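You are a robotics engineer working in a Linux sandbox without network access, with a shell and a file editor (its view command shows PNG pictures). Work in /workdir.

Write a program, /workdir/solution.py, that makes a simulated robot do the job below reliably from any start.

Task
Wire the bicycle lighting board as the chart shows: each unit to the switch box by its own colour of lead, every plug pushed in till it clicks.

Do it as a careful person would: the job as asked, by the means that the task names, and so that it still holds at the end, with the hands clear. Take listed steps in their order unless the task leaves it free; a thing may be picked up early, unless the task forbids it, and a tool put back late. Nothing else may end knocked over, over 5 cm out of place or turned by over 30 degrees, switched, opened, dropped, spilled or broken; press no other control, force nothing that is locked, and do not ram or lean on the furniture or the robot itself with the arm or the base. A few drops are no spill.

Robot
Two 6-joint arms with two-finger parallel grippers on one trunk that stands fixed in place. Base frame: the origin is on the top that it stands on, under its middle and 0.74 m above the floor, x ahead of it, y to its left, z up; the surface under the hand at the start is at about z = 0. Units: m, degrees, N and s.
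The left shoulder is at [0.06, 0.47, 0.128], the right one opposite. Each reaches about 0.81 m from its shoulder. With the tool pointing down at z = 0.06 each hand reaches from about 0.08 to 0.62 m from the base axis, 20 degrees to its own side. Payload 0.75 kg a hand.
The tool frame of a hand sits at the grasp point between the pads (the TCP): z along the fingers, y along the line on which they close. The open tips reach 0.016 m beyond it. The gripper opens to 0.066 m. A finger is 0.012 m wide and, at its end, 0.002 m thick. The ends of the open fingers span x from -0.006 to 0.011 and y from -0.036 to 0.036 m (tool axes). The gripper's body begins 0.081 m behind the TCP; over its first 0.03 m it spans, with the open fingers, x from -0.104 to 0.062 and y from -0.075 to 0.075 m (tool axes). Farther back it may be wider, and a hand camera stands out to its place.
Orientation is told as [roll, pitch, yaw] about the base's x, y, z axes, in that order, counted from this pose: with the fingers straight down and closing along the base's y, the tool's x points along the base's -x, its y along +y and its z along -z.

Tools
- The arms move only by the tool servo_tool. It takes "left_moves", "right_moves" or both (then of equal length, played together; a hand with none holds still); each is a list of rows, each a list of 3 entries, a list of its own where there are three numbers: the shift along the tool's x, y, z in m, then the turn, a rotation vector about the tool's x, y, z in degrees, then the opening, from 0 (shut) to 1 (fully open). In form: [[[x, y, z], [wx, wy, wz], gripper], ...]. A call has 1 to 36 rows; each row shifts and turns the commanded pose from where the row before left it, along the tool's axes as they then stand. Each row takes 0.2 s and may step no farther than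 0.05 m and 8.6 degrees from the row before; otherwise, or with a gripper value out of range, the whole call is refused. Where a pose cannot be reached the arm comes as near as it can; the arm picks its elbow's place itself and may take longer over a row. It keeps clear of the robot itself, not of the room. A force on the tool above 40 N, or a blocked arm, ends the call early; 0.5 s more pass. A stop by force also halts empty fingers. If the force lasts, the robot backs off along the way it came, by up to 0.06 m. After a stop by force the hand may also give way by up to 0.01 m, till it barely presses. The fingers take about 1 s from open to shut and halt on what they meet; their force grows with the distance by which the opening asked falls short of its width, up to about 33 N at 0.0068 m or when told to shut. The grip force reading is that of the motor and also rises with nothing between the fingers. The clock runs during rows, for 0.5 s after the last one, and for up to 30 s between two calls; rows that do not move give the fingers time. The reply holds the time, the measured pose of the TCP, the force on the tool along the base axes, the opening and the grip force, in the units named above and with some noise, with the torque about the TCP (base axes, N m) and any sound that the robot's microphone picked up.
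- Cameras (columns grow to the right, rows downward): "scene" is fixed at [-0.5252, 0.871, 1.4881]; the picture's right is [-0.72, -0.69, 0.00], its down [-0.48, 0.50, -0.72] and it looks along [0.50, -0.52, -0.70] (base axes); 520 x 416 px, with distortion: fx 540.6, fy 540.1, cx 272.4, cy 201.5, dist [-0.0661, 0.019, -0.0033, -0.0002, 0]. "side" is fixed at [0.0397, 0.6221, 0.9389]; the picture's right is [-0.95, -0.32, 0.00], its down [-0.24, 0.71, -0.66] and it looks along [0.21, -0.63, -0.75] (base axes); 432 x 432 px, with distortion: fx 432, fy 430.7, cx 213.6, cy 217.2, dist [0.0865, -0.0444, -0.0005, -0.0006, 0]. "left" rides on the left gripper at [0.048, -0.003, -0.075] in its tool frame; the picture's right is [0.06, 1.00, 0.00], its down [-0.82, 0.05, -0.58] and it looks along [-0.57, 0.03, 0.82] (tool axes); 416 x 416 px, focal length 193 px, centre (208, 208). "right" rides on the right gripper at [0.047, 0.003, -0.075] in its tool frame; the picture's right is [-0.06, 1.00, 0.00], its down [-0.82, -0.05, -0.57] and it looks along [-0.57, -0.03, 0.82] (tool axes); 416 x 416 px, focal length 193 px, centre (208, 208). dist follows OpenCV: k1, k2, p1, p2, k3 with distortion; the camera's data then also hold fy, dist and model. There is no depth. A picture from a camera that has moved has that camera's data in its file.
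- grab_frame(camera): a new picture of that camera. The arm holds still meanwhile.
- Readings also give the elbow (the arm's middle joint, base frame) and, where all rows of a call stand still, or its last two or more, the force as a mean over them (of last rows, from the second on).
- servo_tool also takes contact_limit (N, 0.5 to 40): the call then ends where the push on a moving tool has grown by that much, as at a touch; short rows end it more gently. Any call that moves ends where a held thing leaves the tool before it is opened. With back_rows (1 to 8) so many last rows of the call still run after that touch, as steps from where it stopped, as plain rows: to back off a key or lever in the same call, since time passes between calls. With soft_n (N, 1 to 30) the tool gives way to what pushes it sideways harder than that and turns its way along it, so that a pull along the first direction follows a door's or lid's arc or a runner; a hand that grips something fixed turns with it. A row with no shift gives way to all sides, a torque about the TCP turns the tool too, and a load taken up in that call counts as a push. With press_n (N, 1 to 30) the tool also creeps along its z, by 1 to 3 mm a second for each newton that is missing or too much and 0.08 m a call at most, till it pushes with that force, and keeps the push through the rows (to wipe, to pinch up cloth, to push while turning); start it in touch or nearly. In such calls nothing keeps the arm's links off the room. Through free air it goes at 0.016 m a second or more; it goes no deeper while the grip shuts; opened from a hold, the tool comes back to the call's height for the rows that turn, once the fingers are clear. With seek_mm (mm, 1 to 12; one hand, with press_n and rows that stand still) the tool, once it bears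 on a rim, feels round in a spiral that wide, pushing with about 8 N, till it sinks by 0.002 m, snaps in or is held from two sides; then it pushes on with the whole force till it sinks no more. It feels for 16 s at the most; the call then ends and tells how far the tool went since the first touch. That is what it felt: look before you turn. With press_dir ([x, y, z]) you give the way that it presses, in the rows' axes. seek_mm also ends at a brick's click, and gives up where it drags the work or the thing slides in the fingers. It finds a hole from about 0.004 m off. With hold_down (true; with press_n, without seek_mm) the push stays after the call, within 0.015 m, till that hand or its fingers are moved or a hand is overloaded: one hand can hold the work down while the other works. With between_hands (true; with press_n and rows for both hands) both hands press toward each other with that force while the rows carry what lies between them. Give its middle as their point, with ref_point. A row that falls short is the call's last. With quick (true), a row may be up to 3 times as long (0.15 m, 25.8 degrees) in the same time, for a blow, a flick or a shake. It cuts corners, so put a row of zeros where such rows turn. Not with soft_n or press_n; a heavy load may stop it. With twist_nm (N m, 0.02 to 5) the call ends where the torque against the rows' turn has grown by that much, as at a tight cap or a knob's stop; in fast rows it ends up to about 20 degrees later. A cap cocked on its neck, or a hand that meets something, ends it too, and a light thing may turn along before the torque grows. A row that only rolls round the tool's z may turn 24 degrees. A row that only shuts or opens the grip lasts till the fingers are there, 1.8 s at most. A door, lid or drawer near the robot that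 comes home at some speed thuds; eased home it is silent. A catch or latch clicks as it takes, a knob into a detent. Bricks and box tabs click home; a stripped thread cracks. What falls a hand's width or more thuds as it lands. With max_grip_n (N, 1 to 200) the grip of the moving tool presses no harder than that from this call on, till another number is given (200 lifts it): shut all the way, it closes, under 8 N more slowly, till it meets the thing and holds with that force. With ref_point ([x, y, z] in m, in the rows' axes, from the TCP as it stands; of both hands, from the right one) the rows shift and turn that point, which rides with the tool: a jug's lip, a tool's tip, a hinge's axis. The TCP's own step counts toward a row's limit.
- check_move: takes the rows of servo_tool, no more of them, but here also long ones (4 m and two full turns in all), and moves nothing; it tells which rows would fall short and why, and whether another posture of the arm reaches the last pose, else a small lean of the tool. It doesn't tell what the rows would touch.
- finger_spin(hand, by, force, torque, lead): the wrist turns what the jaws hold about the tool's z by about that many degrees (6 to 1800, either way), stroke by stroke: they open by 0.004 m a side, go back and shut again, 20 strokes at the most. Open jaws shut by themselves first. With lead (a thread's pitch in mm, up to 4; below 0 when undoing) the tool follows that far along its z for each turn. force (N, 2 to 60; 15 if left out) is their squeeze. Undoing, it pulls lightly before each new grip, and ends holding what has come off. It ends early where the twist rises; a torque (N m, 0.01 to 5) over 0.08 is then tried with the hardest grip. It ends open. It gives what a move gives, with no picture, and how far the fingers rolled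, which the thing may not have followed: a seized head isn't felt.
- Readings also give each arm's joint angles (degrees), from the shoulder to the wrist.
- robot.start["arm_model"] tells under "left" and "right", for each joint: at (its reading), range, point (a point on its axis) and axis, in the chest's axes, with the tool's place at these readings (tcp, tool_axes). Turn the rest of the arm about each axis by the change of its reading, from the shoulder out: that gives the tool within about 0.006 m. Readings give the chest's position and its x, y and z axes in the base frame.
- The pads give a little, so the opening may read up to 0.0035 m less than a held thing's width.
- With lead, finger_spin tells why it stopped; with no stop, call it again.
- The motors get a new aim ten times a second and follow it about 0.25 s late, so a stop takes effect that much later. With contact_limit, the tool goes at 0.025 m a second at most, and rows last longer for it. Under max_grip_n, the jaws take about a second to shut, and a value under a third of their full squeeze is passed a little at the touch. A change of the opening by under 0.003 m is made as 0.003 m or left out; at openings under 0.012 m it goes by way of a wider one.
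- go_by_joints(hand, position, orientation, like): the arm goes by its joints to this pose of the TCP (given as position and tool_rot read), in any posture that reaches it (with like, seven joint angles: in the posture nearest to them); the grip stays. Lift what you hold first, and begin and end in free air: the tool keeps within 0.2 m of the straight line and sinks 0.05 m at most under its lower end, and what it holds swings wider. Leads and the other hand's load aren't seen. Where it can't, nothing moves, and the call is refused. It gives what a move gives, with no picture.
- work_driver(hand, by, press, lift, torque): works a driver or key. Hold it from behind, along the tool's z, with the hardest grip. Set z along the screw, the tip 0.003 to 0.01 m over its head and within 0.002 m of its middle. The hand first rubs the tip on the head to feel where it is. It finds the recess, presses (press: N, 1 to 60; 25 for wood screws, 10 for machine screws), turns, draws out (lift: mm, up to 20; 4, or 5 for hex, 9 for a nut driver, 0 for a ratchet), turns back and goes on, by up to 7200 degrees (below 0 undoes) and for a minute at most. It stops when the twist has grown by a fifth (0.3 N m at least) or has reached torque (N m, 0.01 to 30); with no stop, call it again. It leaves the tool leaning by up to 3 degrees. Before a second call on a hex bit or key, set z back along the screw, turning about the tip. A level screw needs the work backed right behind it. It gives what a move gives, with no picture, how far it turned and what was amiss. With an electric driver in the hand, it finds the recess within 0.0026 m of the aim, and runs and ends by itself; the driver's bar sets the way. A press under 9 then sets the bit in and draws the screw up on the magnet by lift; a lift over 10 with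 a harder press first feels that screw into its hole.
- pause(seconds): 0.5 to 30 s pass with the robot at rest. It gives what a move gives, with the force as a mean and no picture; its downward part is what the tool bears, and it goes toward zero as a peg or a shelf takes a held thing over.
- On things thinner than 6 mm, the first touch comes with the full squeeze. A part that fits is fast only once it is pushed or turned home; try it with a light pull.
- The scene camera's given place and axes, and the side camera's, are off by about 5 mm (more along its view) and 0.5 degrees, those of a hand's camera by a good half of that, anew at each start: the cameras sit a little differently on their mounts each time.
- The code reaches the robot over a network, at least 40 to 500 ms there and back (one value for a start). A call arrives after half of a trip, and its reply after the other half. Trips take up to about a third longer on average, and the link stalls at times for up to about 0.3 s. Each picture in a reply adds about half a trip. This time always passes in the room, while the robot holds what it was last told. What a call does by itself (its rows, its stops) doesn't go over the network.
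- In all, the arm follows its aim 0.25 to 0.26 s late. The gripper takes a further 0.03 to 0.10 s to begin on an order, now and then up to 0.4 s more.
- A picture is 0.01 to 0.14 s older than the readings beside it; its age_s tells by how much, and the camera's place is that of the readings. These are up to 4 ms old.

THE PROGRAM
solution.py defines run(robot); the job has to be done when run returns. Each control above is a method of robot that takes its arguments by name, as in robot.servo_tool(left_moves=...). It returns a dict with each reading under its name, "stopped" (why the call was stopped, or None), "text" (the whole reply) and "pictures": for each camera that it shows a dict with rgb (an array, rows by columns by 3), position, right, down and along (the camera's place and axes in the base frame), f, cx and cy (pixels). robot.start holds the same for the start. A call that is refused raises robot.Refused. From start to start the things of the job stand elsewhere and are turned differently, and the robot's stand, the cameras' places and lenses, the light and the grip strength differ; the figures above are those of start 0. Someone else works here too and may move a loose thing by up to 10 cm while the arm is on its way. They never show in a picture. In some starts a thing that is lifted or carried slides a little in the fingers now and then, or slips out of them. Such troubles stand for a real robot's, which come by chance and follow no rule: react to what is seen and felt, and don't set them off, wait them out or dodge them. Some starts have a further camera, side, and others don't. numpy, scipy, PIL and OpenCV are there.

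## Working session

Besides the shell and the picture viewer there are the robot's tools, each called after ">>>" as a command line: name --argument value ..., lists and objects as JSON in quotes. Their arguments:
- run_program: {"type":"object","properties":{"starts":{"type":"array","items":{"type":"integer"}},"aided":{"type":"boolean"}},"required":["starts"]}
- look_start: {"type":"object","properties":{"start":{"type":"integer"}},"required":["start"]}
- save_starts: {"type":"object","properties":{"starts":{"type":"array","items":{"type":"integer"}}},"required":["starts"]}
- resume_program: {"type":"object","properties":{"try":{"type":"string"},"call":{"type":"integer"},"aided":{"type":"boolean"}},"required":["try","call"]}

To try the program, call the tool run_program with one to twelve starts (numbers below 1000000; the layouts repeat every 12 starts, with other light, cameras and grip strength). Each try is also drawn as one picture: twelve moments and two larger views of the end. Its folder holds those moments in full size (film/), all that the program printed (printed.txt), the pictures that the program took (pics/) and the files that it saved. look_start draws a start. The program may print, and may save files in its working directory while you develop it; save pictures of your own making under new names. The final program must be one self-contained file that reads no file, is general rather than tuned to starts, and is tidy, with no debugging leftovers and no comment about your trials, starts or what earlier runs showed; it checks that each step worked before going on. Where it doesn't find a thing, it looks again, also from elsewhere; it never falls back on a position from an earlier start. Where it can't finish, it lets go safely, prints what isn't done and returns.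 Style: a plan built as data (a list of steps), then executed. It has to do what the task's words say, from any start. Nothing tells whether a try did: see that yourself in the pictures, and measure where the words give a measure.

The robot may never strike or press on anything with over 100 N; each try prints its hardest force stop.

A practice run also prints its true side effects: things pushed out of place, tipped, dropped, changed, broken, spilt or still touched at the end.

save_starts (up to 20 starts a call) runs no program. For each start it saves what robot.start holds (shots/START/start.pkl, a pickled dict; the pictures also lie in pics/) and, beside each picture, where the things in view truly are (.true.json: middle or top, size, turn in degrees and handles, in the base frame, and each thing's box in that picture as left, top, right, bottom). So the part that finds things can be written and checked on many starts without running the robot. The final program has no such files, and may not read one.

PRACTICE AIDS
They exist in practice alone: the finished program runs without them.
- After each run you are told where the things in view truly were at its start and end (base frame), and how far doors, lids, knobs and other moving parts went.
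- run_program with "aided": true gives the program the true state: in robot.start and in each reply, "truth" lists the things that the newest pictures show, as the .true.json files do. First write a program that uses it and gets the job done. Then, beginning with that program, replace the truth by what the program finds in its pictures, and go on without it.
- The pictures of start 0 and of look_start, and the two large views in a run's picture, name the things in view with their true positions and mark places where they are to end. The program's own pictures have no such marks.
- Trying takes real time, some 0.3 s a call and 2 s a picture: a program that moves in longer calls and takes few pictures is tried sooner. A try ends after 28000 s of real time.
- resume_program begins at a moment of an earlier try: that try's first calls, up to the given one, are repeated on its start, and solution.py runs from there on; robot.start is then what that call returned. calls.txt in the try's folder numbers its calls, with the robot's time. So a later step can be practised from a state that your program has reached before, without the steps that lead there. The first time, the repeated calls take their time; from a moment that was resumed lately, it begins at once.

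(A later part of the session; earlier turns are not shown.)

```bash
cd /workdir && sed -n 960,1415p solution.py
```

```text
    def __init__(self, robot):
        self.hand, self.ground, self.hold = Hand(robot, "right"), Ground(), None
        # The two sockets of each colour; the colour that each socket was given, and holds now; the finished sockets.
        self.wiring, self.given, self.filled, self.home = {}, {}, {}, set()
        # How often something was tried, where cords were tugged, and how far off the middle held plugs were seen.
        self.count, self.tugged, self.finger_y = Counter(), [], []

    # Looking

    def find_board(self):
        """Finds the board and calibrates the arm and its camera on it."""
        hand, calibration = self.hand, self.hand.calibration
        for pose in SEARCH_POSES:
            calibration.begin(np.zeros(3), 0.0)
            hand.go(pose_of(*pose), wait=2)
            calibration.begin(*search_face(hand.picture()))
            hand.look()
            if calibration.sockets_seen() < 3:
                continue
            for view in BOARD_POSES:
                hand.go(pose_of(*view), wait=2)
                hand.look()
            if calibration.sockets_seen() >= len(SOCKETS) - 2 and calibration.fit([0.5]) < 0.4:
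                for foot, radius in ((hand.chain.points[0], 0.125), (np.zeros(3), 0.055)):
                    self.ground.leave_out(calibration.to_board(foot, DOWN)[0], radius)
                return
        raise Trouble("the board was not found")

    def read_chart(self):
        for pose in CHART_POSES:
            self.hand.travel(*pose_of(*pose))
            self.wiring = chart_wiring(self.hand.picture())
            if self.wiring:
                return
        raise Trouble("the chart could not be read")

    def easy_roll(self, place, rolls=ROLLS):
        """The first roll at which the pose that place gives for it is within reach and clear of the board."""
        return next((roll for roll in rolls if is_clear(*place(roll)) and self.hand.reaches(*place(roll))), None)

    def look_down(self, x, y):
        """Looks at the table from above x, y, or from as near there as the arm gets, and notes what lies on it."""
        for eye in np.linspace((x, y, VIEW_HEIGHT), (*EASY_VIEW, VIEW_HEIGHT), 11):

            def place(roll):
                rot = attitude(0, np.radians(5), roll)
                return eye - rot @ self.hand.calibration.mounted.position, rot

            roll = self.easy_roll(place, ROLLS[:5])
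            if roll is not None:
                self.hand.travel(*place(roll), opening=OPEN)
                break
        camera = self.hand.look()
        self.ground.update(camera, self.filled)
        return camera

    def survey(self):
        for view in VIEWS:
            self.look_down(*view)

    def sight(self, colour, plug):
        """Looks down on a plug and returns where it lies now."""
        self.look_down(plug[0] - 0.03, plug[1])
        near = [each for each in self.ground.plugs[colour] if apart(each, plug) < 0.05]
        if not near:
            raise Trouble(f"a {colour} plug is no longer where it was")
        return min(near, key=lambda each: apart(each, plug))

    # Judging what was seen

    def free_sockets(self, colour):
        return [name for name in self.wiring[colour] if name not in self.filled]

    def anchors(self, colour):
        return [anchor_of(name) for name in self.wiring[colour] if name in self.filled]

    def loose(self):
        """The lying plugs of the leads that are not finished."""
        return {colour: plugs if self.free_sockets(colour) else [] for colour, plugs in self.ground.plugs.items()}

    def overlaps(self):
        """Pairs of leads (upper, lower) where the upper lies across the lower near one of its plugs."""
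        plugs = self.loose()
        return sorted({(upper, lower) for upper, lower, point in self.ground.crossings()
                       if any(apart(plug, point) < 0.11 for plug in plugs[lower])})

    def is_crowded(self, plug):
        """Whether a cord passes where the fingers have to go."""
        sides = ((0.009, 0.015), (-0.014, -0.008))
        return any(self.ground.clutter(plug, (-0.016, 0.014), across) > 18 for across in sides)

    def is_hemmed_in(self, target):
        """Whether a finger would come down on another plug."""
        others = [plug for plugs in self.loose().values() for plug in plugs if apart(plug, target) > 0.008]
        points = [plug[:3] + np.outer(np.linspace(-PLUG_HALF, BARREL_HALF, 10), axis_of(plug)) for plug in others]
        along, across, _ = ((np.reshape(points, (-1, 3)) - target[:3]) @ turn(target[3] * UP)).T
        return ((abs(along + 0.004) < 0.011) & (abs(across) < PICK_OPENING / 2 + 0.005)).any()

    def is_backward(self, plug):
        """Whether the wrist could not turn this plug to the board by the short way."""
        return wrap(plug[3]) < self.hand.azimuth(plug[:3]) - np.radians(150)

    def can_grip(self, position, rot):
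        seated = [socket_point(name) - back * AHEAD for name in self.filled for back in (0.006, 0.02, 0.034)]
        return (is_clear(position, rot) and spares(position, rot, np.reshape(seated, (-1, 3)))
                and self.hand.reaches(position, rot))

    def grasps(self, plug):
        """The poses from which the fingers get at a lying plug, the most upright first."""
        poses = (grip_pose(plug, tilt, roll) for tilt in TILTS for roll in ROLLS[:5])
        return (pose for pose in poses if self.can_grip(*pose) and self.can_grip(*hover_pose(*pose)))

    def grasp_for(self, plug):
        for pose in self.grasps(plug):
            return pose
        raise Trouble("a plug lies where the fingers cannot get at it")

    def way_in(self, plug, position, rot):
        """Where beside a crowded plug the fingers come down, so as to push cords off rather than straddle them."""

        def clutter(offset):
            return self.ground.clutter(plug, (-0.03, 0.008), (offset - 0.014, offset + 0.014))

        side = heading(plug[3] + np.pi / 2)
        offsets = [offset for offset in (0.025, -0.025, 0.035, -0.035) if self.can_grip(position + offset * side, rot)]
        return side * min(offsets, default=0, key=clutter)

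    def free_spot(self, near, yaw, nearest_x, but):
        """A place for the held plug close to near and behind nearest_x, with room for the fingers, and their roll."""
        colour = self.hold.colour
        points, room = self.ground.points[5::10, 5::10], self.ground.room(but)[5::10, 5::10]
        for twin in self.ground.plugs[colour]:
            room = np.minimum(room, np.linalg.norm(points - twin[:3], axis=-1) - 0.02)
        cost = apart(points, near) + 6 * np.maximum(0.028 - room, 0)
        for name in set(self.wiring[colour]) & set(self.filled):
            cost += 6 * np.maximum(np.linalg.norm(points - socket_point(name), axis=-1) - 0.3, 0)
        x, y, _ = np.moveaxis(points, -1, 0)
        allowed = (x > -0.29) & (x < nearest_x + 0.005) & (y > -0.33) & (y < 0.25)
        allowed &= self.hand.from_shoulder(points) > 0.22
        for point in points[allowed][np.argsort(cost[allowed])[:300]]:
            spot = np.r_[point[:2], BARREL_R, yaw, 0]
            roll = self.easy_roll(lambda roll: grip_pose(spot, self.hold.tilt, roll), ROLLS[:3])
            if roll is not None:
                return spot, roll
        raise Trouble("there is no place to lay a plug down")

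    # Handling the leads on the table

    def hover(self, target):
        """Brings the hand over something that it is to grip, and looks."""
        self.hand.travel(*hover_pose(*self.grasp_for(target)), opening=0.04)
        return self.hand.look()

    def take(self, colour, target, crowded=False):
        """Goes down from above, grips a plug or cord and lifts it a little."""
        hand, (position, rot) = self.hand, self.grasp_for(target)
        position = position - rot[:, 1] * np.median(self.finger_y or [0])
        entry = position + (self.way_in(target, position, rot) if crowded else 0)
        hand.go((entry + 0.045 * UP, rot), (entry + 0.02 * UP, rot), opening=PICK_OPENING, pace=0.015, wait=1)
        hand.go((position + 0.02 * UP, rot), (position + 0.014 * UP, rot), pace=0.008, wait=1)
        if hand.lower(position, rot) > 0.007:
            raise Trouble("a finger came down on something")
        hand.grip(0.0)
        position, rot = hand.pose()
        self.hold = Hold(colour, target, position, rot)
        hand.go((position + 0.02 * UP, rot), pace=0.01, wait=1)

    def pick(self, colour, plug, reverse=False):
        """Grips a lying plug, with reverse from its pin's side."""
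        flip, crowded = reverse * HALF_TURN, self.is_crowded(plug)
        camera = self.hover(plug + flip)
        seen, score = refine_plug(camera, colour_maps(camera)[colour], plug, [0.003, 0.003, 0, 0.08, 0])
        if score < 0.25:
            raise Trouble(f"a {colour} plug is no longer where it was")
        self.ground.plugs[colour] = [each for each in self.ground.plugs[colour] if apart(each, plug) > 0.012]
        self.take(colour, seen + flip, crowded)
        if self.hand.width < 0.006:
            raise Trouble(f"the fingers missed a {colour} plug")

    def put_down(self, near, yaw, nearest_x, but=None):
        """Lays what is held on a free spot and lets go of it; returns the spot."""
        hand, hold = self.hand, self.hold
        spot, roll = self.free_spot(near, yaw, nearest_x, but)
        rot = attitude(yaw, hold.tilt, roll)
        position = spot[:3] + 0.003 * UP - rot @ hold.centre
        hand.travel(position + 0.025 * UP, rot, height=max(0.055, hand.pose()[0][2]))
        hand.lower(position, rot)
        self.let_go()
        self.ground.plugs[hold.colour].append(spot)
        return spot

    def let_go(self):
        hand, self.hold = self.hand, None
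        hand.grip(max(PICK_OPENING, hand.opening))
        position, rot = hand.pose()
        hand.move((position - 0.04 * rot[:, 2], rot), pace=0.012)

    def tug(self, colour, near):
        """Moves a lead by its cord, taken close to a point, so that a plug that is hidden or hemmed in comes free."""
        self.look_down(near[0] - 0.03, near[1])
        for stretch in self.ground.stretches(colour, near):
            if any(apart(stretch, earlier) < 0.02 for earlier in self.tugged[-3:]):
                continue
            for target in (stretch, stretch + HALF_TURN):
                if not self.is_backward(target) and not self.is_hemmed_in(target) and any(self.grasps(target)):
                    self.tugged.append(stretch)
                    self.hover(target)
                    self.take(colour, target)
                    self.put_down(target, wrap(target[3]), np.clip(target[0] - 0.07, -0.27, -0.15))
                    self.ground.plugs[colour] = []
                    raise Trouble(f"the {colour} lead had to be drawn clear")

    def shift(self, colour, plug, nearest_x=-0.08, but=None):
        """Moves a plug to a free spot and turns it some way toward the board; returns the spot."""
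        reverse = self.is_backward(plug)
        if self.is_hemmed_in(plug) or not any(self.grasps(plug + reverse * HALF_TURN)):
            self.tug(colour, plug[:3] - 0.05 * heading(plug[3]))
        self.pick(colour, plug, reverse)
        yaw = wrap(plug[3])
        yaw -= np.clip(yaw, *np.radians([-90, 90] if reverse else [-30, 30]))
        return self.put_down(plug, yaw + np.pi * reverse, nearest_x, but)

    def clear_way(self, colour):
        """Moves back the plugs of other leads that this lead would cover or drag along."""
        for _ in range(3):
            movers = in_the_way(colour, self.wiring[colour], self.loose(), self.overlaps())
            movers = [(other, plug) for other, plug in movers if self.count["aside", other] < MAX_MOVES_ASIDE]
            if not movers:
                return
            for other, plug in movers:
                self.count["aside", other] += 1
                self.shift(other, self.sight(other, plug), PARK_X, but=other)
            self.survey()

    # Plugging in

    def measure(self):
        """Looks at the held plug, notes how far it sits off its expected place, and checks the grip."""
        camera, hold = self.hand.picture(), self.hold
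        position, rot = self.hand.pose()
        sure, local = colour_maps(camera)[hold.colour], camera.within(position, rot @ hold.level.T)
        expected = np.r_[hold.level @ hold.centre, 0, 0]
        seen, score = refine_plug(local, sure, expected, [0.002, 0.0015, 0, 0, 0.05], rounds=9)
        if score > 0.17:
            hold.ahead, hold.rise = seen[0] - expected[0], seen[4]
            self.finger_y.append(seen[1])
        if not 0.009 < self.hand.width < 0.0118 or abs(hold.ahead) > 0.008 or abs(hold.rise) > np.radians(14):
            raise Trouble(f"the {hold.colour} plug does not sit well in the fingers")
        hold.tip[1] = np.median(self.finger_y)

    def aim(self, hold, name, height=AIM_HEIGHTS[0]):
        """Two functions: the tool's pose with the pin at a depth in a socket, and the pin's place from its mouth."""
        socket = socket_point(name) + height * UP

        def place(depth, roll):
            rot = attitude(0, hold.tilt, roll)
            return socket + depth * AHEAD - rot @ hold.tip, rot

        def miss():
            position, rot = self.hand.pose()
            return position + rot @ hold.tip - socket

        roll = self.easy_roll(lambda roll: place(PIN_LENGTH, roll))
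        if roll is None:
            raise Trouble(f"the {name} socket is out of reach")
        return lambda depth: place(depth, roll), miss

    def push(self, place, miss, ahead):
        """Presses the held plug into its socket ever harder; returns whether it clicked, and how deep its pin went."""
        hand, lift = self.hand, 0.0
        hand.heard -= CLICKS
        for force, height in PUSHES:
            # While the pin enters, a force is repeated till an upward or downward push has set the hand's height right.
            for _ in range(3 if 7 <= force <= 11 else 1):
                lift = np.clip(lift - 600 * (miss()[2] - height), -5, 5)
                position, rot = place(miss()[0] + 0.001)
                push = min(force, hand.strength()) * AHEAD + lift * UP
                stopped = hand.move((position + height * UP, rot), push=push, wait=3)
                if stopped or hand.heard & CLICKS or abs(miss()[2]) < 0.001:
                    break
            depth = miss()[0] + ahead
            missed, slipping = force >= 13 and depth < 0.002, depth > 1.5 * PIN_LENGTH
            if stopped or hand.heard & CLICKS or missed or slipping:
                break
        if hand.heard & CLICKS and not stopped:
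            hand.move(place(miss()[0] + 0.001), push=min(force, hand.strength() - 2) * AHEAD + lift * UP, wait=3)
        hand.move(hand.pose(), push=np.zeros(3), wait=1)
        return bool(hand.heard & CLICKS), depth

    def insert(self, name):
        """Carries the held plug to a socket, pushes it in and lets go; returns whether it clicked."""
        hand, hold, anchors = self.hand, self.hold, self.anchors(self.hold.colour)
        for height in AIM_HEIGHTS:
            place, miss = self.aim(hold, name, height)
            here, (position, rot) = hand.pose()[0], place(-0.09)
            crosses = anchors and (here[1] - anchors[0][1]) * (position[1] - anchors[0][1]) < 0
            hand.travel(position + 0.025 * UP, rot, via=arch(here, position, anchors[0]) if crosses else ())
            self.listen()
            self.measure()
            hand.go(place(-0.03 - hold.ahead), place(-0.016 - hold.ahead), pace=0.012, wait=1)
            for gap in (0.010, 0.006, 0.003):
                hand.go(place(-gap - hold.ahead), pace=0.003, wait=1)
            clicked, depth = self.push(place, miss, hold.ahead)
            if clicked or depth > 0.003:
                self.filled[name] = self.given[name] = hold.colour
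                self.let_go()
                return clicked
            hand.go(place(-0.02), pace=0.006)
        raise Trouble(f"the pin did not find the {name} socket")

    def next_pair(self, colour):
        """The plug and the socket to join next; a plug out of sight is looked for, and drawn out by its cord."""
        sockets = self.free_sockets(colour)
        for view in VIEWS:
            if len(self.ground.plugs[colour]) < len(sockets):
                self.look_down(*view)
        if not self.ground.plugs[colour]:
            self.tug(colour, self.ground.far_end(colour, self.anchors(colour)))
            raise Trouble(f"no loose {colour} plug is in sight")
        return first_pair(self.ground.plugs[colour], sockets)[:2]

    def plug_in(self, colour):
        """Puts the next plug of a lead into its socket; one that lies badly or has failed before is first laid anew."""
        if not self.free_sockets(colour):
            return
        plug, name = self.next_pair(colour)
        self.count["try", name] += 1
        plug = self.sight(colour, plug)
        if self.count["try", name] % 4 == 0:
            self.tug(colour, plug[:3] - 0.05 * heading(plug[3]))
        if self.count["try", name] > 1 and plug[0] > -0.17:
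            plug = self.sight(colour, self.shift(colour, plug, -0.2))
        for _ in range(2):
            if self.is_crowded(plug) or self.is_backward(plug) or not any(self.grasps(plug)):
                plug = self.sight(colour, self.shift(colour, plug))
        self.pick(colour, plug)
        self.measure()
        if self.insert(name):
            self.home.add(name)
        self.ground.plugs[colour] = []
        if name not in self.home or "pop" in self.hand.heard:
            self.check()

    # Checking and putting right

    def listen(self):
        if "pop" in self.hand.heard:
            raise Trouble("a plug was pulled out")

    def seat(self, name, camera):
        """How far the plug in a socket stands off the face, or None; a doubtful one is also seen from both sides."""
        views = [seat_gap(camera, self.given[name], name)]
        if views[0][0] > SEATED_GAP or views[0][1] < 0.45:
            cameras = [self.look_down(-0.06, SOCKETS[name] + side) for side in (-0.06, 0.05)]
            views += [seat_gap(camera, self.given[name], name) for camera in cameras]
        gap, score = np.median(views, 0)
        return gap if score > 0.25 and gap < 0.9 * PIN_LENGTH else None

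    def press(self, name, gap):
        """Pushes on a plug that is in its socket, with the fingers behind its barrel; returns whether it clicked."""
        hand, plug = self.hand, np.r_[socket_point(name) - (BARREL_HALF + gap) * AHEAD, 0, 0]
        position, rot = grip_pose(plug, TILTS[0], 0, behind=0.021)
        hold = Hold(self.given[name], plug, position + 0.006 * rot[:, 2], rot)
        hold.tip[1] = np.median(self.finger_y)
        place, miss = self.aim(hold, name)
        position, rot = place(PIN_LENGTH - gap)
        hand.travel(position - 0.04 * rot[:, 2], rot, opening=PICK_OPENING)
        for back in (0.015, 0.005, 0.0):
            hand.go((position - back * rot[:, 2], rot), pace=0.008, wait=1)
        hand.grip(0.0)
        clicked = hand.width > 0.002 and self.push(place, miss, 0)[0]
        self.let_go()
        return clicked

    def check(self):
        """Makes sure that every plug put in so far is still there, and presses home those that are not home."""
        self.hand.heard.discard("pop")
        gaps, missing, seen_to = {}, [], -np.inf
        for name in sorted(self.given, key=SOCKETS.get):
            if SOCKETS[name] > seen_to:
                y = min(SOCKETS[name] + 0.07, max(SOCKETS[other] for other in self.given))
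                camera, seen_to = self.look_down(-0.06, y), y + 0.08
            gaps[name] = self.seat(name, camera)
        for name, gap in gaps.items():
            if gap is None or gap > SEATED_GAP:
                self.home.discard(name)
            while gap is not None and name not in self.home and self.count["press", name] < MAX_PRESSES:
                self.count["press", name] += 1
                allowed = SEATED_GAP if self.press(name, gap) else FLUSH_GAP
                gap = self.seat(name, self.look_down(-0.06, SOCKETS[name]))
                if gap is not None and gap <= allowed:
                    self.home.add(name)
            if gap is not None:
                self.filled[name] = self.given[name]
            elif self.filled.pop(name, None):
                missing.append(name)
        if missing:
            raise Trouble("no plug is in " + ", ".join(missing))

    def free_hand(self):
        """Lays down whatever a step that went wrong has left in the fingers, and opens them."""
        hand = self.hand
        if self.hold and hand.width > 0.006:
            position, rot = hand.pose()
            execute([(self.put_down, position, angles_of(rot)[0], -0.12)])
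        if self.hold or hand.opening < PICK_OPENING:
            self.let_go()

    def take_stock(self):
        """Finds out how things stand on the board and on the table."""
        if "pop" in self.hand.heard:
            self.check()
        self.survey()

    def rest(self):
        self.hand.travel(*pose_of(*REST_POSE), opening=OPEN)

    def plan(self):
        """The steps that are left: a lead that is begun first, then the others in the order that disturbs least."""
        plugs, overlaps = self.loose(), self.overlaps()
        begun = [colour for colour in self.wiring if len(self.free_sockets(colour)) == 1]
        others = [colour for colour in self.wiring if len(self.free_sockets(colour)) == 2]
        orders = [begun + list(rest) for rest in permutations(others)]
        order = min(orders, key=lambda order: effort(order, self.wiring, plugs, overlaps))
        steps = []
        for colour in order:
            steps += [(self.clear_way, colour)]
            steps += [(self.plug_in, colour)] * len(self.free_sockets(colour))
            steps += [(self.survey,)] if colour != order[-1] else []
        return steps + [(self.check,), (self.rest,), (self.listen,)]


def execute(steps):
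    """Carries out a list of steps, each an action with its arguments; returns the trouble that ended it, if any."""
    try:
        for action, *arguments in steps:
            action(*arguments)
    except Trouble as trouble:
        return trouble
    return None


def run(robot):
    job = Job(robot)
    trouble = execute([(job.find_board,), (job.read_chart,)])
    if not trouble:
        for _ in range(MAX_ROUNDS):
            trouble = execute([(job.free_hand,), (job.take_stock,)]) or execute(job.plan())
            if not trouble:
                break
        else:
            execute([(job.free_hand,), (job.rest,)])
    left = [name for name in SOCKETS if name not in job.home]
    if left:
        print(f"Not done: no plug is home in {', '.join(left)} ({trouble or 'it would not click'}).")
```

```bash
cd /workdir && head -5 runs/030_start24117/log.txt | cut -c1-200; grep -n "pop" runs/030_start24117/log.txt | cut -c1-200; n=$(grep -n "pop" runs/030_start24117/log.txt | head -1 | cut -d: -f1); sed -n "$((n-45)),$((n+50))p" runs/030_start24117/log.txt | cut -c1-170
```

```text
[3] look 14 [ 0.05  0.05 -0.17  0.65 -0.13] [ 0. -0.  0.] [ 0.462 -0.159  0.   ] [ 0.01 -0.   -1.17]
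[5] look 8 [ 0.04  0.1  -0.18  0.44 -0.4 ] [ 0. -0.  0.] [ 0.462 -0.158  0.   ] [ 0.03 -0.   -0.83]
[7] look 8 [-0.25  0.16 -0.37  0.4  -1.42] [ 2.2 -1.5 -0.5] [ 0.461 -0.154  0.001] [-0.16 -0.    0.25]
[9] look 6 [-0.1   0.11 -0.43  0.49 -1.02] [ 2.4 -1.  -0.4] [ 0.462 -0.154  0.   ] [-0.07  0.   -0.11]
[11] look 8 [-0.07  0.08 -0.45  0.5  -0.91] [ 1.8 -1.5  0.1] [ 0.462 -0.155 -0.   ] [-0.02  0.   -0.2 ]
141:[386]   TEXT heard: pop
[251] PUSH True 9.3 1:[-1.6 -0.8  0.9][-6 -5  0] 3:[0.3 0.2 0.9][-10  -6   1] 5:[1.3 0.1 0.7][-12  -6   0] 7:[2.6 0.3 0.9][-13  -6   3] 9:[3.3 0.4 0.2][-15  -4   3] 11:[ 
[252] bottom [ 8.2  0.2 -0.6] [-21.   -4.3  -0.3]
[261] look 5 [-0.45  0.18 -0.36  0.51 -1.11] [ 0.5 -1.2  1. ] [ 0.463 -0.156  0.003] [ 0.05 -0.33 -0.14]
[263] look 8 [-0.45  0.17 -0.36  0.52 -1.11] [ 0.5 -1.2  1. ] [ 0.463 -0.156  0.003] [ 0.05 -0.34 -0.13]
[263] PLUG white HORN UNIT
[265] look 8 [-0.45  0.17 -0.36  0.52 -1.11] [ 0.5 -1.2  1. ] [ 0.463 -0.156  0.003] [ 0.05 -0.32 -0.13]
[267] hover white [-225.   19.] 58 [-0.5 -0.4] -1 0.65 crowded True
[274] down [0.4 0.  0.6] [-1.2 -3.8  7.7] aside [ 21. -13.   0.] [58. 20.  0.]
[275] grip 0.0106 [-3.  -0.  14.1] 20.0
[276] put down white [-195.   -5.] 28
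[286] look 8 [-0.45  0.17 -0.36  0.52 -1.11] [ 0.5 -1.2  1. ] [ 0.463 -0.156  0.003] [ 0.05 -0.33 -0.13]
[288] look 4 [-0.45  0.17 -0.36  0.52 -1.11] [ 0.5 -1.2  1. ] [ 0.463 -0.156  0.003] [ 0.05 -0.33 -0.13]
[288] hover white [-194.    1.] 39 [-0.9 -0.2] 0 0.67 crowded False
[295] down [-0.1  0.1  0.7] [-0.7 -0.3  9.6] aside [0. 0. 0.] [39. 20.  0.]
[296] grip 0.0106 [-2.4  0.  14.4] 20.3
[298] in hand [ 2.6 -0.4] -0.1 0.39 0.0106
[299] carried True
[300] in hand [ 2.5 -0.3] -1.4 0.34 0.0106
[304] approach HORN UNIT [-3.9 -0.2  1.4]
[314]   TEXT heard: snap
[314] PUSH True 8.6 1:[-3.3  0.3 -0.9][-7  0 -1] 3:[-2.2  0.2  0.7][-5  0  1] 5:[-0.4  0.1  0.8][-8  0  2] 7:[0.6 0.1 0.9][-11  -1   1] 9:[0.9 0.1 0.5][-14   0   3] 11:[2
[315] bottom [7.9 0.1 0.6] [-20.   -0.9  -0.5]
[324] look 5 [-0.44  0.17 -0.37  0.52 -1.11] [ 0.5 -1.2  1. ] [ 0.463 -0.156  0.003] [ 0.05 -0.32 -0.13]
[326] look 8 [-0.45  0.17 -0.37  0.52 -1.11] [ 0.5 -1.2  1. ] [ 0.463 -0.156  0.003] [ 0.05 -0.32 -0.13]
[328] look 10 [-0.46  0.18 -0.36  0.52 -1.11] [ 0.5 -1.2  1. ] [ 0.463 -0.156  0.003] [ 0.06 -0.33 -0.13]
[330] look 4 [-0.47  0.18 -0.36  0.52 -1.11] [ 0.5 -1.2  1. ] [ 0.463 -0.156  0.003] [ 0.06 -0.33 -0.13]
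[330] SURVEY {'black': [(-232, 103, -10), (-239, 41, -7)], 'yellow': [(-103, -140, 67), (-182, -55, 63)], 'blue': [(-43, 249, -2), (-46, 186, -3)]} [('white', 'yellow')]
[330] PLUG yellow HEAD
[332] look 7 [-0.47  0.18 -0.36  0.52 -1.11] [ 0.5 -1.2  1. ] [ 0.463 -0.156  0.003] [ 0.06 -0.34 -0.13]
[334] hover yellow [-182.  -55.] 63 [-0.7 -0.6] 0 0.53 crowded False
[341] down [-0.9 -0.1  0.6] [-2.8 -1.5  9.4] aside [0. 0. 0.] [63. 20.  0.]
[342] grip 0.0105 [-4.   0.  14.6] 20.1
[344] in hand [ 1.6 -0.3] -0.8 0.37 0.0105
[345] carried False
[346] in hand [ 1.8 -0.3] -0.8 0.42 0.0105
[350] approach HEAD [-5.6 -1.4 -1. ]
[359]   TEXT heard: snap
[359] PUSH True 10.4 1:[-2.7 -1.1  0.8][-5 -5  0] 3:[-0.3 -0.3  1. ][-8 -5  1] 5:[1.4 0.  0.9][-12  -7   2] 7:[ 2.9  0.1 -0.8][-14  -7   2] 9:[ 3.4  0.  -0.8][-13  -5   2
[360] bottom [8.8 0.2 0.8] [-23.   -8.6   1. ]
[365] PLUG yellow HEADLAMP
[367] look 7 [-0.47  0.17 -0.37  0.52 -1.11] [ 0.5 -1.2  1. ] [ 0.463 -0.156  0.003] [ 0.07 -0.34 -0.13]
[369] hover yellow [ -99. -139.] 66 [-0.9 -0.6] 0 0.53 crowded True
[376] down [0.4 0.6 0.7] [-4.6 -1.8  8.7] aside [-23.  10.   0.] [66. 20.  0.]
[377] grip 0.0106 [-3.5  0.  14.7] 20.4
[378] put down yellow [-125. -115.] 36
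[386]   TEXT heard: pop
[388] look 8 [-0.47  0.18 -0.37  0.52 -1.11] [ 0.5 -1.2  1. ] [ 0.463 -0.156  0.003] [ 0.06 -0.34 -0.13]
[390] look 6 [-0.48  0.18 -0.37  0.52 -1.11] [ 0.5 -1.2  1. ] [ 0.463 -0.156  0.003] [ 0.07 -0.33 -0.13]
[390] hover yellow [-109. -122.] 17 [-0.6 -0.3] -2 0.53 crowded False
[397] down [0.1 0.6 0.7] [-1.5  1.2  8.9] aside [0. 0. 0.] [15. 20.  0.]
[398] grip 0.0106 [-3.1 -0.  14.4] 20.1
[400] in hand [ 0.8 -0.3] -0.1 0.45 0.0106
[401] carried False
[401] TROUBLE a plug was pulled out
[401] put down yellow [-125. -165.] 0
[411] SEAT HORN UNIT [(0.0, 0.81)]
[417] SEAT HORN [(2.5, 0.01), (8.5, 0.0), (11.0, 0.01)]
[417] SEAT HEAD [(0.5, 0.62)]
[417] SEAT BATT [(0.5, 0.63)]
[419] SEAT BATTERY [(0.5, 0.59)]
[419] TROUBLE no plug is in HORN
[427] look 6 [-0.48  0.18 -0.37  0.52 -1.11] [ 0.5 -1.2  1. ] [ 0.463 -0.156  0.003] [ 0.07 -0.33 -0.13]
[429] look 10 [-0.46  0.17 -0.37  0.53 -1.11] [ 0.5 -1.1  0.9] [ 0.463 -0.156  0.003] [ 0.06 -0.33 -0.13]
[431] look 5 [-0.46  0.16 -0.37  0.53 -1.12] [ 0.5 -1.1  0.9] [ 0.463 -0.156  0.003] [ 0.06 -0.33 -0.13]
[431] SURVEY {'black': [(-233, 102, -9), (-240, 41, -7)], 'yellow': [(-124, -169, -14)], 'blue': [(-43, 250, -3), (-46, 186, -1)], 'white': [(-55, -87, 42)]} [('white', '
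[431] ORDER ['yellow', 'white', 'blue', 'black']
[433] look 5 [-0.47  0.16 -0.37  0.53 -1.12] [ 0.5 -1.2  0.9] [ 0.463 -0.156  0.003] [ 0.06 -0.33 -0.13]
[435] look 6 [-0.47  0.16 -0.37  0.54 -1.12] [ 0.5 -1.3  0.9] [ 0.463 -0.156  0.003] [ 0.07 -0.34 -0.13]
[435] hover white [-55. -87.] 41 [-0.3 -0.1] 0 0.75 crowded False
[443] down [-0.3 -0.4  1.9] [-6.4 -4.6  9.1] aside [0. 0. 0.] [ 41.  20. -10.]
[444] grip 0.0103 [-2.5 -0.  16.6] 20.3
[445] put down white [-235. -115.] 11
[461] look 6 [-0.48  0.15 -0.37  0.54 -1.12] [ 0.5 -1.3  0.9] [ 0.463 -0.156  0.003] [ 0.07 -0.34 -0.13]
[463] look 10 [-0.48  0.16 -0.37  0.54 -1.12] [ 0.5 -1.3  1. ] [ 0.463 -0.156  0.003] [ 0.07 -0.34 -0.13]
[465] look 4 [-0.48  0.16 -0.36  0.54 -1.12] [ 0.5 -1.3  1. ] [ 0.463 -0.156  0.003] [ 0.07 -0.34 -0.13]
[465] SURVEY {'black': [(-233, 103, -10), (-240, 41, -7)], 'yellow': [(-159, -209, -41)], 'blue': [(-46, 186, -2), (-43, 250, -2)], 'white': [(-234, -113, 51)]} []
[465] PLUG yellow HEADLAMP
[467] look 4 [-0.49  0.16 -0.36  0.54 -1.12] [ 0.5 -1.3  1. ] [ 0.463 -0.156  0.003] [ 0.07 -0.35 -0.13]
[469] hover yellow [-159. -209.] -41 [-0.1  0.5] 0 0.54 crowded False
[476] down [ 0.  -0.3  0.5] [-1.3  1.3  9.6] aside [0. 0. 0.] [-41.  20.   0.]
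[477] grip 0.0106 [-3.4  0.  14.5] 20.0
[478] put down yellow [-205. -205.] -11
[488] look 4 [-0.49  0.16 -0.36  0.54 -1.12] [ 0.5 -1.3  0.9] [ 0.463 -0.156  0.003] [ 0.08 -0.35 -0.13]
[490] hover yellow [-208. -210.] -53 [-0.2  0. ] 1 0.52 crowded True
[498] down [1.  0.3 1.2] [1.6 1.6 4.9] aside [20. 15.  0.] [-52.  20.   0.]
[499] grip 0.0106 [-2.9 -0.  15. ] 19.8
[500] put down yellow [-175. -195.] -23
[510] look 4 [-0.49  0.16 -0.36  0.54 -1.12] [ 0.5 -1.3  0.9] [ 0.463 -0.156  0.003] [ 0.08 -0.35 -0.13]
[512] hover yellow [-176. -195.] -28 [-0.5  0.2] 0 0.54 crowded False
[519] down [-0.6 -0.8  0.6] [-4.7 -2.7  8. ] aside [0. 0. 0.] [-27.  20.   0.]
[520] grip 0.0106 [-3.9 -0.  14.7] 20.2
[522] in hand [ 0.1 -0.3] -1.5 0.49 0.0106
[523] carried False
[524] in hand [ 0.1 -0.3] -0.2 0.39 0.0106
[528] approach HEADLAMP [-3.6 -0.8 -0.3]
[537]   TEXT heard: snap
```

```bash
cd /workdir && sed -n 374,392p runs/030_start24117/calls.txt | cut -c1-260; ls runs/030_start24117/pics | head -3; ls runs/030_start24117/pics | wc -l; ls dev; ls runs/030_start24117/film
```

```text
374 588.1 s servo_tool
375 589.2 s servo_tool
376 590.4 s servo_tool
377 591.6 s servo_tool
378 592.9 s servo_tool
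379 595.9 s servo_tool
380 597.3 s servo_tool
381 598.5 s servo_tool
382 599.6 s servo_tool
383 600.8 s servo_tool
384 601.9 s servo_tool
385 604.0 s servo_tool
386 605.7 s servo_tool
387 608.9 s servo_tool
388 609.2 s grab_frame
389 612.8 s servo_tool
390 613.0 s grab_frame
391 615.0 s servo_tool
392 616.3 s servo_tool
000_left.json
000_left.png
000_right.json
322
a.png
ab.py
b.png
ba.py
ba_004_start1.pkl
ba_004_start2.pkl
ba_004_start7.pkl
base.py
brief.py
build.sh
cal_004_start1.pkl
cal_004_start2.pkl
cal_004_start7.pkl
calls.py
common.py
devlog.py
e0.py
e1.py
e2.py
e20.py
e21.py
e22.py
e3.py
e30.py
e31.py
e32.py
e33.py
e4.py
e5.py
e6.py
f1.py
f2.py
final.sh
fit.py
fric.py
g_004_start1.pkl
g_004_start2.pkl
g_004_start7.pkl
kba.py
kba_004_start1.pkl
kba_004_start2.pkl
kba_004_start7.pkl
last.sh
lib.py
m_left.png
m_right.png
m_scene.png
mont.py
mosaic.py
old_p4.py
old_p5.py
ortho_004_start1.png
ortho_004_start2.png
ortho_004_start7.png
p1_geom.py
p2_board.py
p3_plugs.py
p4_ground.py
p5_hand.py
p6_job.py
pics.py
pushstat.py
replay.py
sfm.py
summ.py
t0.py
t1.py
t10.py
t11.py
t12.py
t13.py
t14.py
t15.py
t16.py
t17.py
t18.py
t19.py
t2.py
t20.py
t21.py
t22.py
t23.py
t24.py
t25.py
t26.py
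t27.py
t28.py
t3.py
t4.py
t5.py
t6.py
t7.py
t8.py
t9.py
tr_004_start1.pkl
tr_004_start2.pkl
tr_004_start7.pkl
trace.py
00_0s.png
01_39s.png
02_90s.png
03_129s.png
04_208s.png
05_288s.png
06_441s.png
07_616s.png
08_761s.png
09_888s.png
10_1095s.png
11_1238s.png
```

```bash
cd /workdir && cat dev/devlog.py | head -60; cat dev/mont.py; ls runs/030_start24117/pics | awk -F_ '$1>=360 && $1<=420' | grep png
```

```text
import pickle, time
np.set_printoptions(precision=3, suppress=True, linewidth=200)
LOGF = []
CALLS = []
NOTES = []
def log(*a):
    LOGF.append(f"[{len(CALLS)}] " + ' '.join(str(x) for x in a))
def note(kind, **k):
    NOTES.append((len(CALLS), kind, k))
class Spy:
    def __init__(s, r): s.r = r; s.start = r.start; s.Refused = r.Refused
    def __getattr__(s, n):
        def f(**k):
            r = getattr(s.r, n)(**k); CALLS.append((n, k, r))
            t = r.get('text', '')
            extra = [l for l in t.split('\n') if l and not l.startswith(('time_s', 'left', 'right', 'chest', 'stops so far'))]
            if n != 'grab_frame' and extra: log('  TEXT', ' | '.join(extra)[:400])
            return r
        return f
def spied(body):
    def run(robot):
        try:
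            body(Spy(robot))
        finally:
            open('log.txt', 'w').write('\n'.join(LOGF) + '\n')
            pickle.dump((robot.start, CALLS, NOTES), open('log.pkl', 'wb'))
    return run
import sys,cv2,numpy as np
def mont(files,out,cols=3,scale=1.0,label=True):
    ims=[]
    for f in files:
        im=cv2.imread(f) if isinstance(f,str) else f
        im=cv2.resize(im,None,fx=scale,fy=scale,interpolation=cv2.INTER_CUBIC)
        if label and isinstance(f,str): cv2.putText(im,f[-28:],(4,14),0,0.45,(0,255,255),1)
        ims.append(im)
    h=max(i.shape[0] for i in ims);w=max(i.shape[1] for i in ims)
    rows=(len(ims)+cols-1)//cols
    M=np.zeros((rows*h,cols*w,3),np.uint8)
    for k,i in enumerate(ims):
        M[k//cols*h:k//cols*h+i.shape[0],k%cols*w:k%cols*w+i.shape[1]]=i
    cv2.imwrite(out,M)
if __name__=='__main__':
    mont(sys.argv[4:],sys.argv[1],int(sys.argv[2]),float(sys.argv[3]))
364_right.png
366_right.png
368_right.png
370_right.png
372_right.png
374_right.png
376_right.png
379_right.png
389_right.png
391_right.png
411_right.png
413_right.png
415_right.png
```

```bash
cd /workdir && P=runs/030_start24117/pics; python3 dev/mont.py dev/a.png 3 1.1 $P/368_right.png $P/370_right.png $P/376_right.png $P/379_right.png $P/389_right.png $P/391_right.png
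```

```text
(no output)
```

View /workdir/dev/a.png

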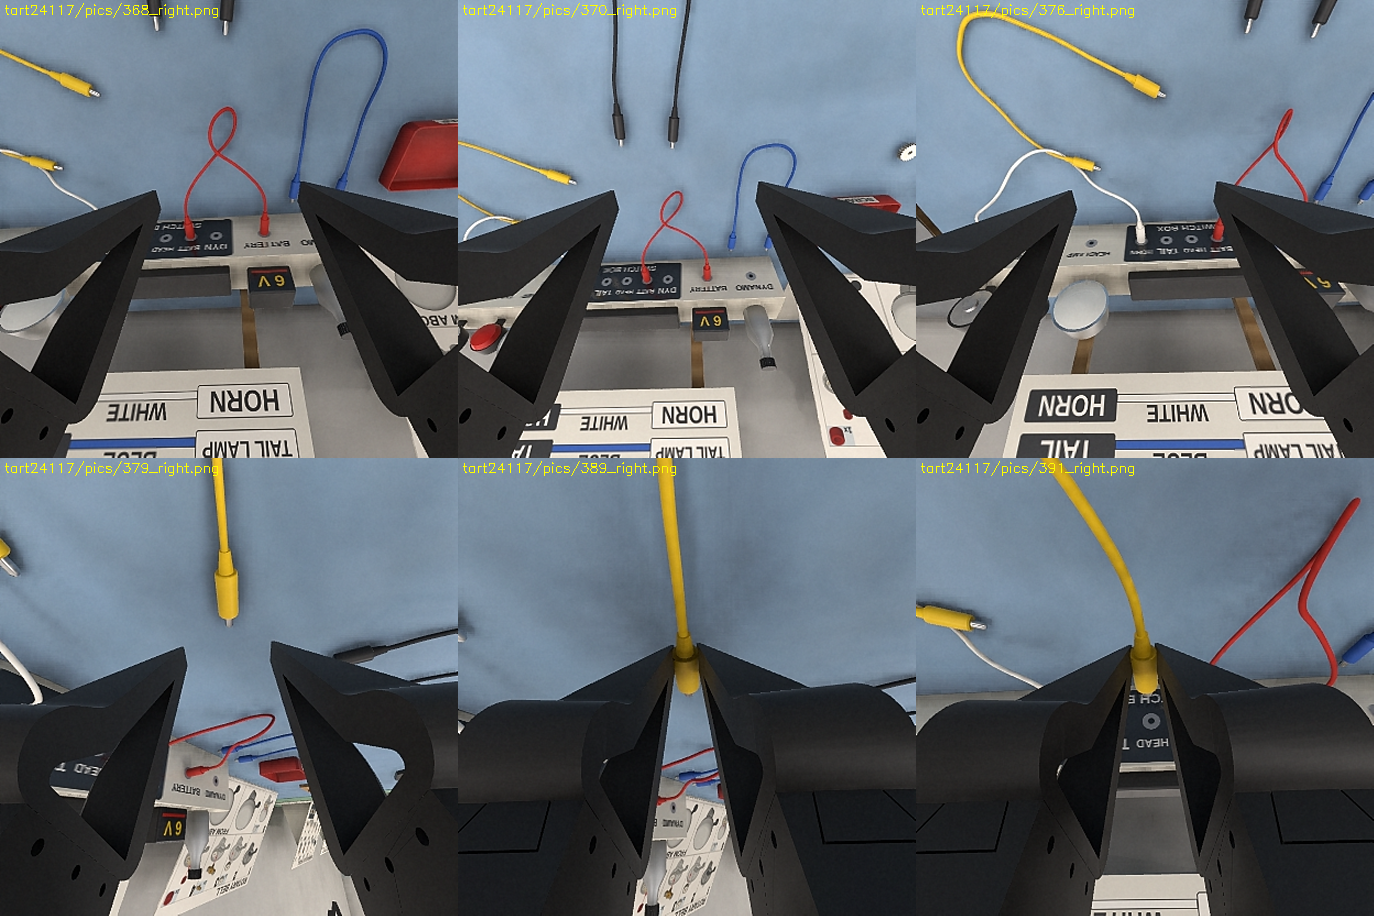

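```bash
cd /workdir && P=runs/030_start24117/pics; F=$(ls $P | awk -F_ '$1>=405 && $1<=475' | grep png | head -12 | sed "s#^#$P/#"); python3 dev/mont.py dev/a.png 4 0.85 $F; echo $F
```

```text
runs/030_start24117/pics/411_right.png runs/030_start24117/pics/413_right.png runs/030_start24117/pics/415_right.png runs/030_start24117/pics/435_right.png runs/030_start24117/pics/437_right.png runs/030_start24117/pics/448_right.png runs/030_start24117/pics/459_right.png runs/030_start24117/pics/461_right.png runs/030_start24117/pics/463_right.png runs/030_start24117/pics/466_right.png runs/030_start24117/pics/468_right.png runs/030_start24117/pics/470_right.png
```

View /workdir/dev/a.png

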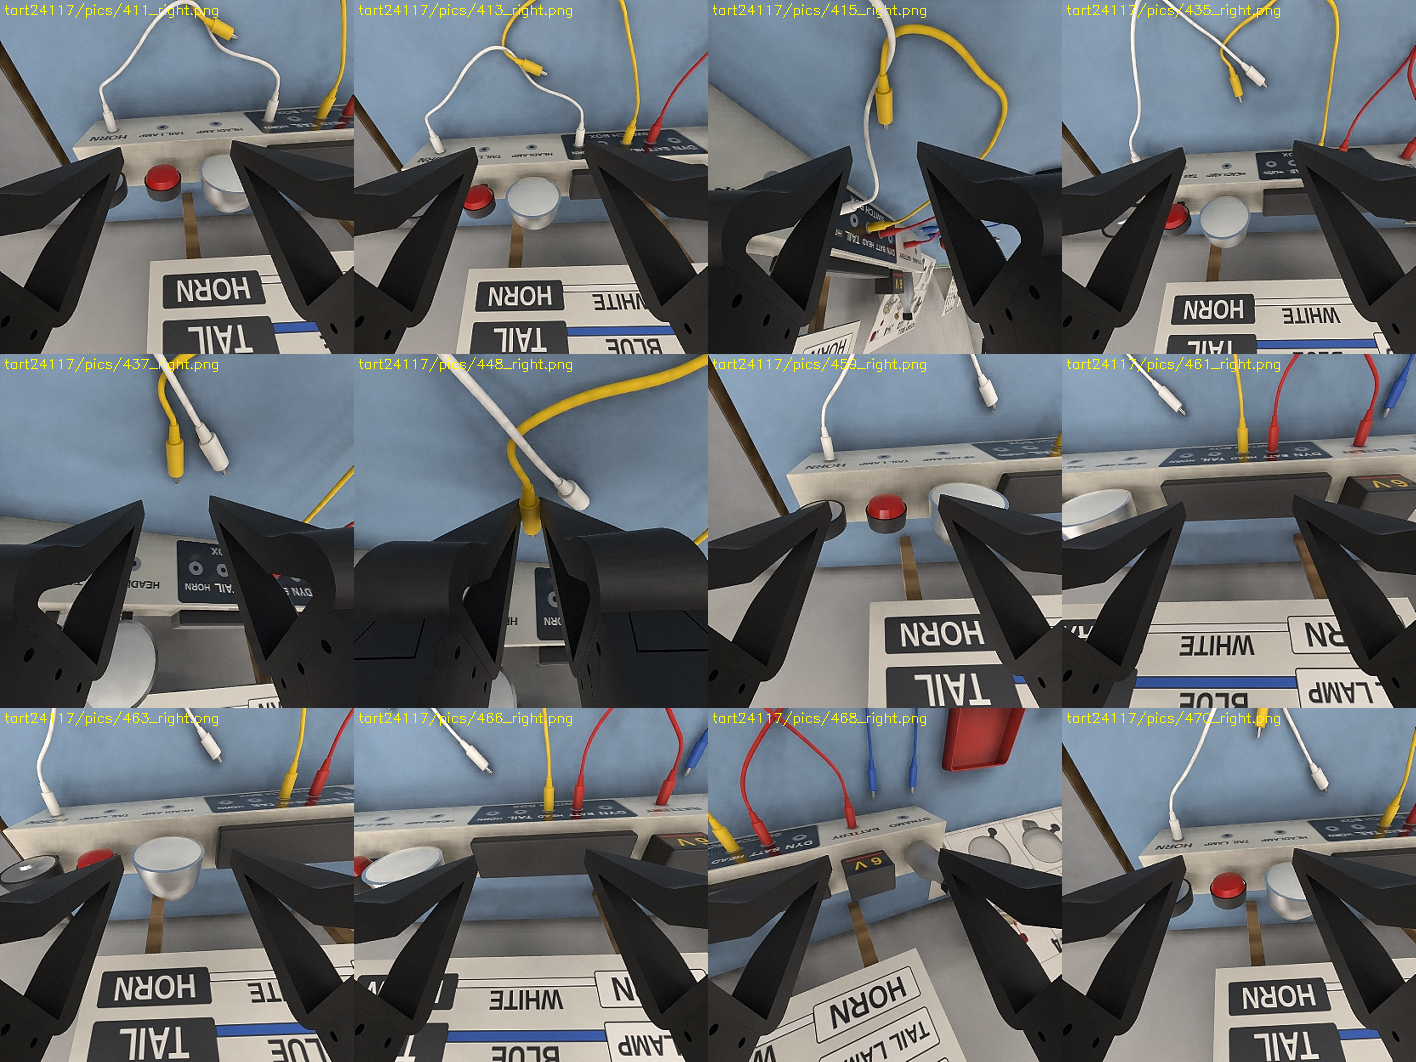

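```bash
cd /workdir && grep -E "SURVEY|ORDER|PLUG|hover|put down|ASIDE|TROUBLE" runs/030_start24117/log.txt | head -40 | cut -c1-330
```

```text
[31] SURVEY {'black': [(-124, 48, -29), (-93, 104, -29)], 'red': [(-78, -230, -18), (-59, -169, -18)], 'yellow': [(-132, -40, 23), (-111, -101, 17)], 'blue': [(-42, 249, -3), (-46, 185, -2)], 'white': [(-53, 15, -5), (-59, -47, -4)]} [('white', 'yellow')]
[31] ORDER ['red', 'white', 'yellow', 'blue', 'black']
[35] hover black [-124.   48.] -29 [-0.3  0.5] 0 0.67 crowded False
[44] put down black [-235.   45.] 0
[56] hover black [-104.  105.] -24 [-0.4  0.4] 0 0.66 crowded False
[65] put down black [-235.  105.] 0
[77] hover white [-54.  16.] -5 [-0.2  0.2] 0 0.75 crowded False
[86] put down white [-235.   15.] 0
[106] SURVEY {'black': [(-238, 41, -10), (-233, 102, -8)], 'red': [(-59, -169, -19), (-78, -230, -18)], 'yellow': [(-132, -41, 22), (-110, -101, 17)], 'blue': [(-43, 249, -2), (-46, 185, -2)], 'white': [(-230, 19, 40), (-87, -46, 18)]} []
[106] PLUG red BATT
[110] hover red [ -59. -169.] -19 [-0.1  0.1] 1 0.53 crowded False
[142] PLUG red BATTERY
[146] hover red [ -96. -186.] -58 [-0.1  0.4] 0 0.55 crowded False
[189] SURVEY {'black': [(-233, 102, -9), (-238, 41, -12)], 'yellow': [(-132, -41, 22), (-111, -97, 14)], 'blue': [(-43, 249, -3), (-46, 185, -2)], 'white': [(-230, 19, 42), (-87, -47, 19)]} []
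[193] hover yellow [-110.  -96.] 16 [-0.5 -0.2] -1 0.52 crowded False
[202] put down yellow [-235.  -95.] 0
[222] SURVEY {'black': [(-233, 102, -8), (-238, 40, -11)], 'yellow': [(-193, -78, 10), (-229, -95, 22)], 'blue': [(-46, 186, -2), (-44, 249, -2)], 'white': [(-229, 19, 44), (-88, -46, 19)]} [('white', 'yellow')]
[222] PLUG white HORN
[226] hover white [-87. -47.] 18 [-0.9 -0.2] 0 0.72 crowded False
[263] PLUG white HORN UNIT
[267] hover white [-225.   19.] 58 [-0.5 -0.4] -1 0.65 crowded True
[276] put down white [-195.   -5.] 28
[288] hover white [-194.    1.] 39 [-0.9 -0.2] 0 0.67 crowded False
[330] SURVEY {'black': [(-232, 103, -10), (-239, 41, -7)], 'yellow': [(-103, -140, 67), (-182, -55, 63)], 'blue': [(-43, 249, -2), (-46, 186, -3)]} [('white', 'yellow')]
[330] PLUG yellow HEAD
[334] hover yellow [-182.  -55.] 63 [-0.7 -0.6] 0 0.53 crowded False
[365] PLUG yellow HEADLAMP
[369] hover yellow [ -99. -139.] 66 [-0.9 -0.6] 0 0.53 crowded True
[378] put down yellow [-125. -115.] 36
[390] hover yellow [-109. -122.] 17 [-0.6 -0.3] -2 0.53 crowded False
[401] TROUBLE a plug was pulled out
[401] put down yellow [-125. -165.] 0
[419] TROUBLE no plug is in HORN
[431] SURVEY {'black': [(-233, 102, -9), (-240, 41, -7)], 'yellow': [(-124, -169, -14)], 'blue': [(-43, 250, -3), (-46, 186, -1)], 'white': [(-55, -87, 42)]} [('white', 'yellow')]
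[431] ORDER ['yellow', 'white', 'blue', 'black']
[435] hover white [-55. -87.] 41 [-0.3 -0.1] 0 0.75 crowded False
[445] put down white [-235. -115.] 11
[465] SURVEY {'black': [(-233, 103, -10), (-240, 41, -7)], 'yellow': [(-159, -209, -41)], 'blue': [(-46, 186, -2), (-43, 250, -2)], 'white': [(-234, -113, 51)]} []
[465] PLUG yellow HEADLAMP
[469] hover yellow [-159. -209.] -41 [-0.1  0.5] 0 0.54 crowded False
```

```bash
cd /workdir && for r in runs/030_*; do echo $r $(wc -l < $r/calls.txt) $(tail -1 $r/calls.txt) crowded:$(grep -c "crowded True" $r/log.txt) putdown:$(grep -c "put down" $r/log.txt); done; grep -B6 -A6 "TROUBLE" runs/030_start24065/log.txt | cut -c1-300;  grep -B6 -A6 "TROUBLE" runs/030_start24143/log.txt | cut -c1-300
```

```text
runs/030_start24000 585 585 885.5 s servo_tool crowded:1 putdown:5
runs/030_start24013 571 571 781.6 s servo_tool crowded:0 putdown:4
runs/030_start24026 552 552 752.9 s servo_tool crowded:1 putdown:4
runs/030_start24039 637 637 866.1 s servo_tool crowded:1 putdown:6
runs/030_start24052 579 579 786.0 s servo_tool crowded:0 putdown:4
runs/030_start24065 589 589 810.0 s servo_tool crowded:0 putdown:4
runs/030_start24078 714 714 1259.5 s servo_tool crowded:1 putdown:9
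runs/030_start24091 612 612 856.0 s servo_tool crowded:1 putdown:5
runs/030_start24104 652 652 929.6 s servo_tool crowded:3 putdown:7
runs/030_start24117 784 784 1238.0 s servo_tool crowded:3 putdown:11
runs/030_start24130 605 605 880.9 s servo_tool crowded:1 putdown:6
runs/030_start24143 622 622 1035.5 s servo_tool crowded:0 putdown:6
[35] look 5 [-0.11 -0.16  1.28  0.65 -2.29] [-3.6 -1.5 -0.3] [ 0.411 -0.151  0.002] [-0.06 -0.13  0.4 ]
[35] hover blue [-107.  195.] -28 [-0.7  0.6] 0 0.57 crowded False
[42] down [-0.5 -0.3  0.4] [-3.6 -7.3 -0.6] aside [0. 0. 0.] [-28.  20.  10.]
[43] grip 0.0106 [-3.4  0.  15.5] 19.8
[44] put down blue [-235.  195.] 0
[54] look 8 [-0.1  -0.17  1.28  0.66 -2.29] [-3.6 -1.5 -0.3] [ 0.411 -0.151  0.002] [-0.06 -0.13  0.4 ]
[54] TROUBLE a blue plug is no longer where it was
[56] look 4 [-0.12 -0.17  1.28  0.67 -2.3 ] [-3.7 -1.5 -0.3] [ 0.411 -0.151  0.002] [-0.05 -0.19  0.41]
[58] look 14 [-0.11 -0.19  1.27  0.68 -2.31] [-3.7 -1.5 -0.3] [ 0.411 -0.151  0.002] [-0.05 -0.16  0.41]
[60] look 10 [-0.12 -0.19  1.27  0.68 -2.31] [-3.7 -1.5 -0.3] [ 0.411 -0.151  0.002] [-0.05 -0.14  0.41]
[62] look 12 [-0.12 -0.19  1.27  0.68 -2.3 ] [-3.7 -1.5 -0.3] [ 0.411 -0.151  0.002] [-0.05 -0.13  0.41]
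[64] look 12 [-0.14 -0.18  1.27  0.68 -2.3 ] [-3.7 -1.5 -0.3] [ 0.411 -0.151  0.002] [-0.04 -0.14  0.4 ]
[66] look 6 [-0.14 -0.19  1.28  0.69 -2.31] [-3.7 -1.5 -0.3] [ 0.411 -0.151  0.002] [-0.04 -0.13  0.41]
[35] look 6 [ 0.15  0.21  2.1  -2.21  0.19] [-2.1 -0.6  8.8] [ 0.416 -0.151 -0.001] [0.05 0.28 0.64]
[35] hover black [-65.  44.] 15 [-0.3 -0.6] -1 0.66 crowded False
[42] down [ 0.   0.6 -0.2] [-0.6 -0.9  7.4] aside [0. 0. 0.] [14. 20.  0.]
[43] grip 0.0104 [-3.5 -0.  13.7] 20.0
[44] put down black [-235.   45.] 0
[54] look 16 [ 0.19  0.18  2.1  -2.2   0.2 ] [-2.1 -0.6  8.7] [ 0.416 -0.151 -0.001] [0.04 0.29 0.64]
[54] TROUBLE a black plug is no longer where it was
[56] look 5 [ 0.2   0.17  2.1  -2.2   0.21] [-2.  -0.6  8.7] [ 0.416 -0.151 -0.001] [0.03 0.3  0.64]
[58] look 6 [ 0.22  0.16  2.1  -2.19  0.21] [-2.  -0.6  8.7] [ 0.416 -0.15  -0.001] [0.02 0.33 0.64]
[60] look 10 [ 0.22  0.16  2.1  -2.19  0.21] [-2.  -0.6  8.7] [ 0.416 -0.15  -0.001] [0.02 0.34 0.64]
[62] look 12 [ 0.22  0.15  2.1  -2.19  0.2 ] [-2.  -0.6  8.7] [ 0.416 -0.15  -0.001] [0.02 0.34 0.64]
[64] look 16 [ 0.21  0.18  2.1  -2.2   0.22] [-1.9 -0.6  8.8] [ 0.416 -0.15  -0.001] [0.03 0.35 0.64]
[66] look 8 [ 0.21  0.17  2.11 -2.19  0.21] [-2.  -0.6  8.8] [ 0.416 -0.15  -0.001] [0.03 0.35 0.64]
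```

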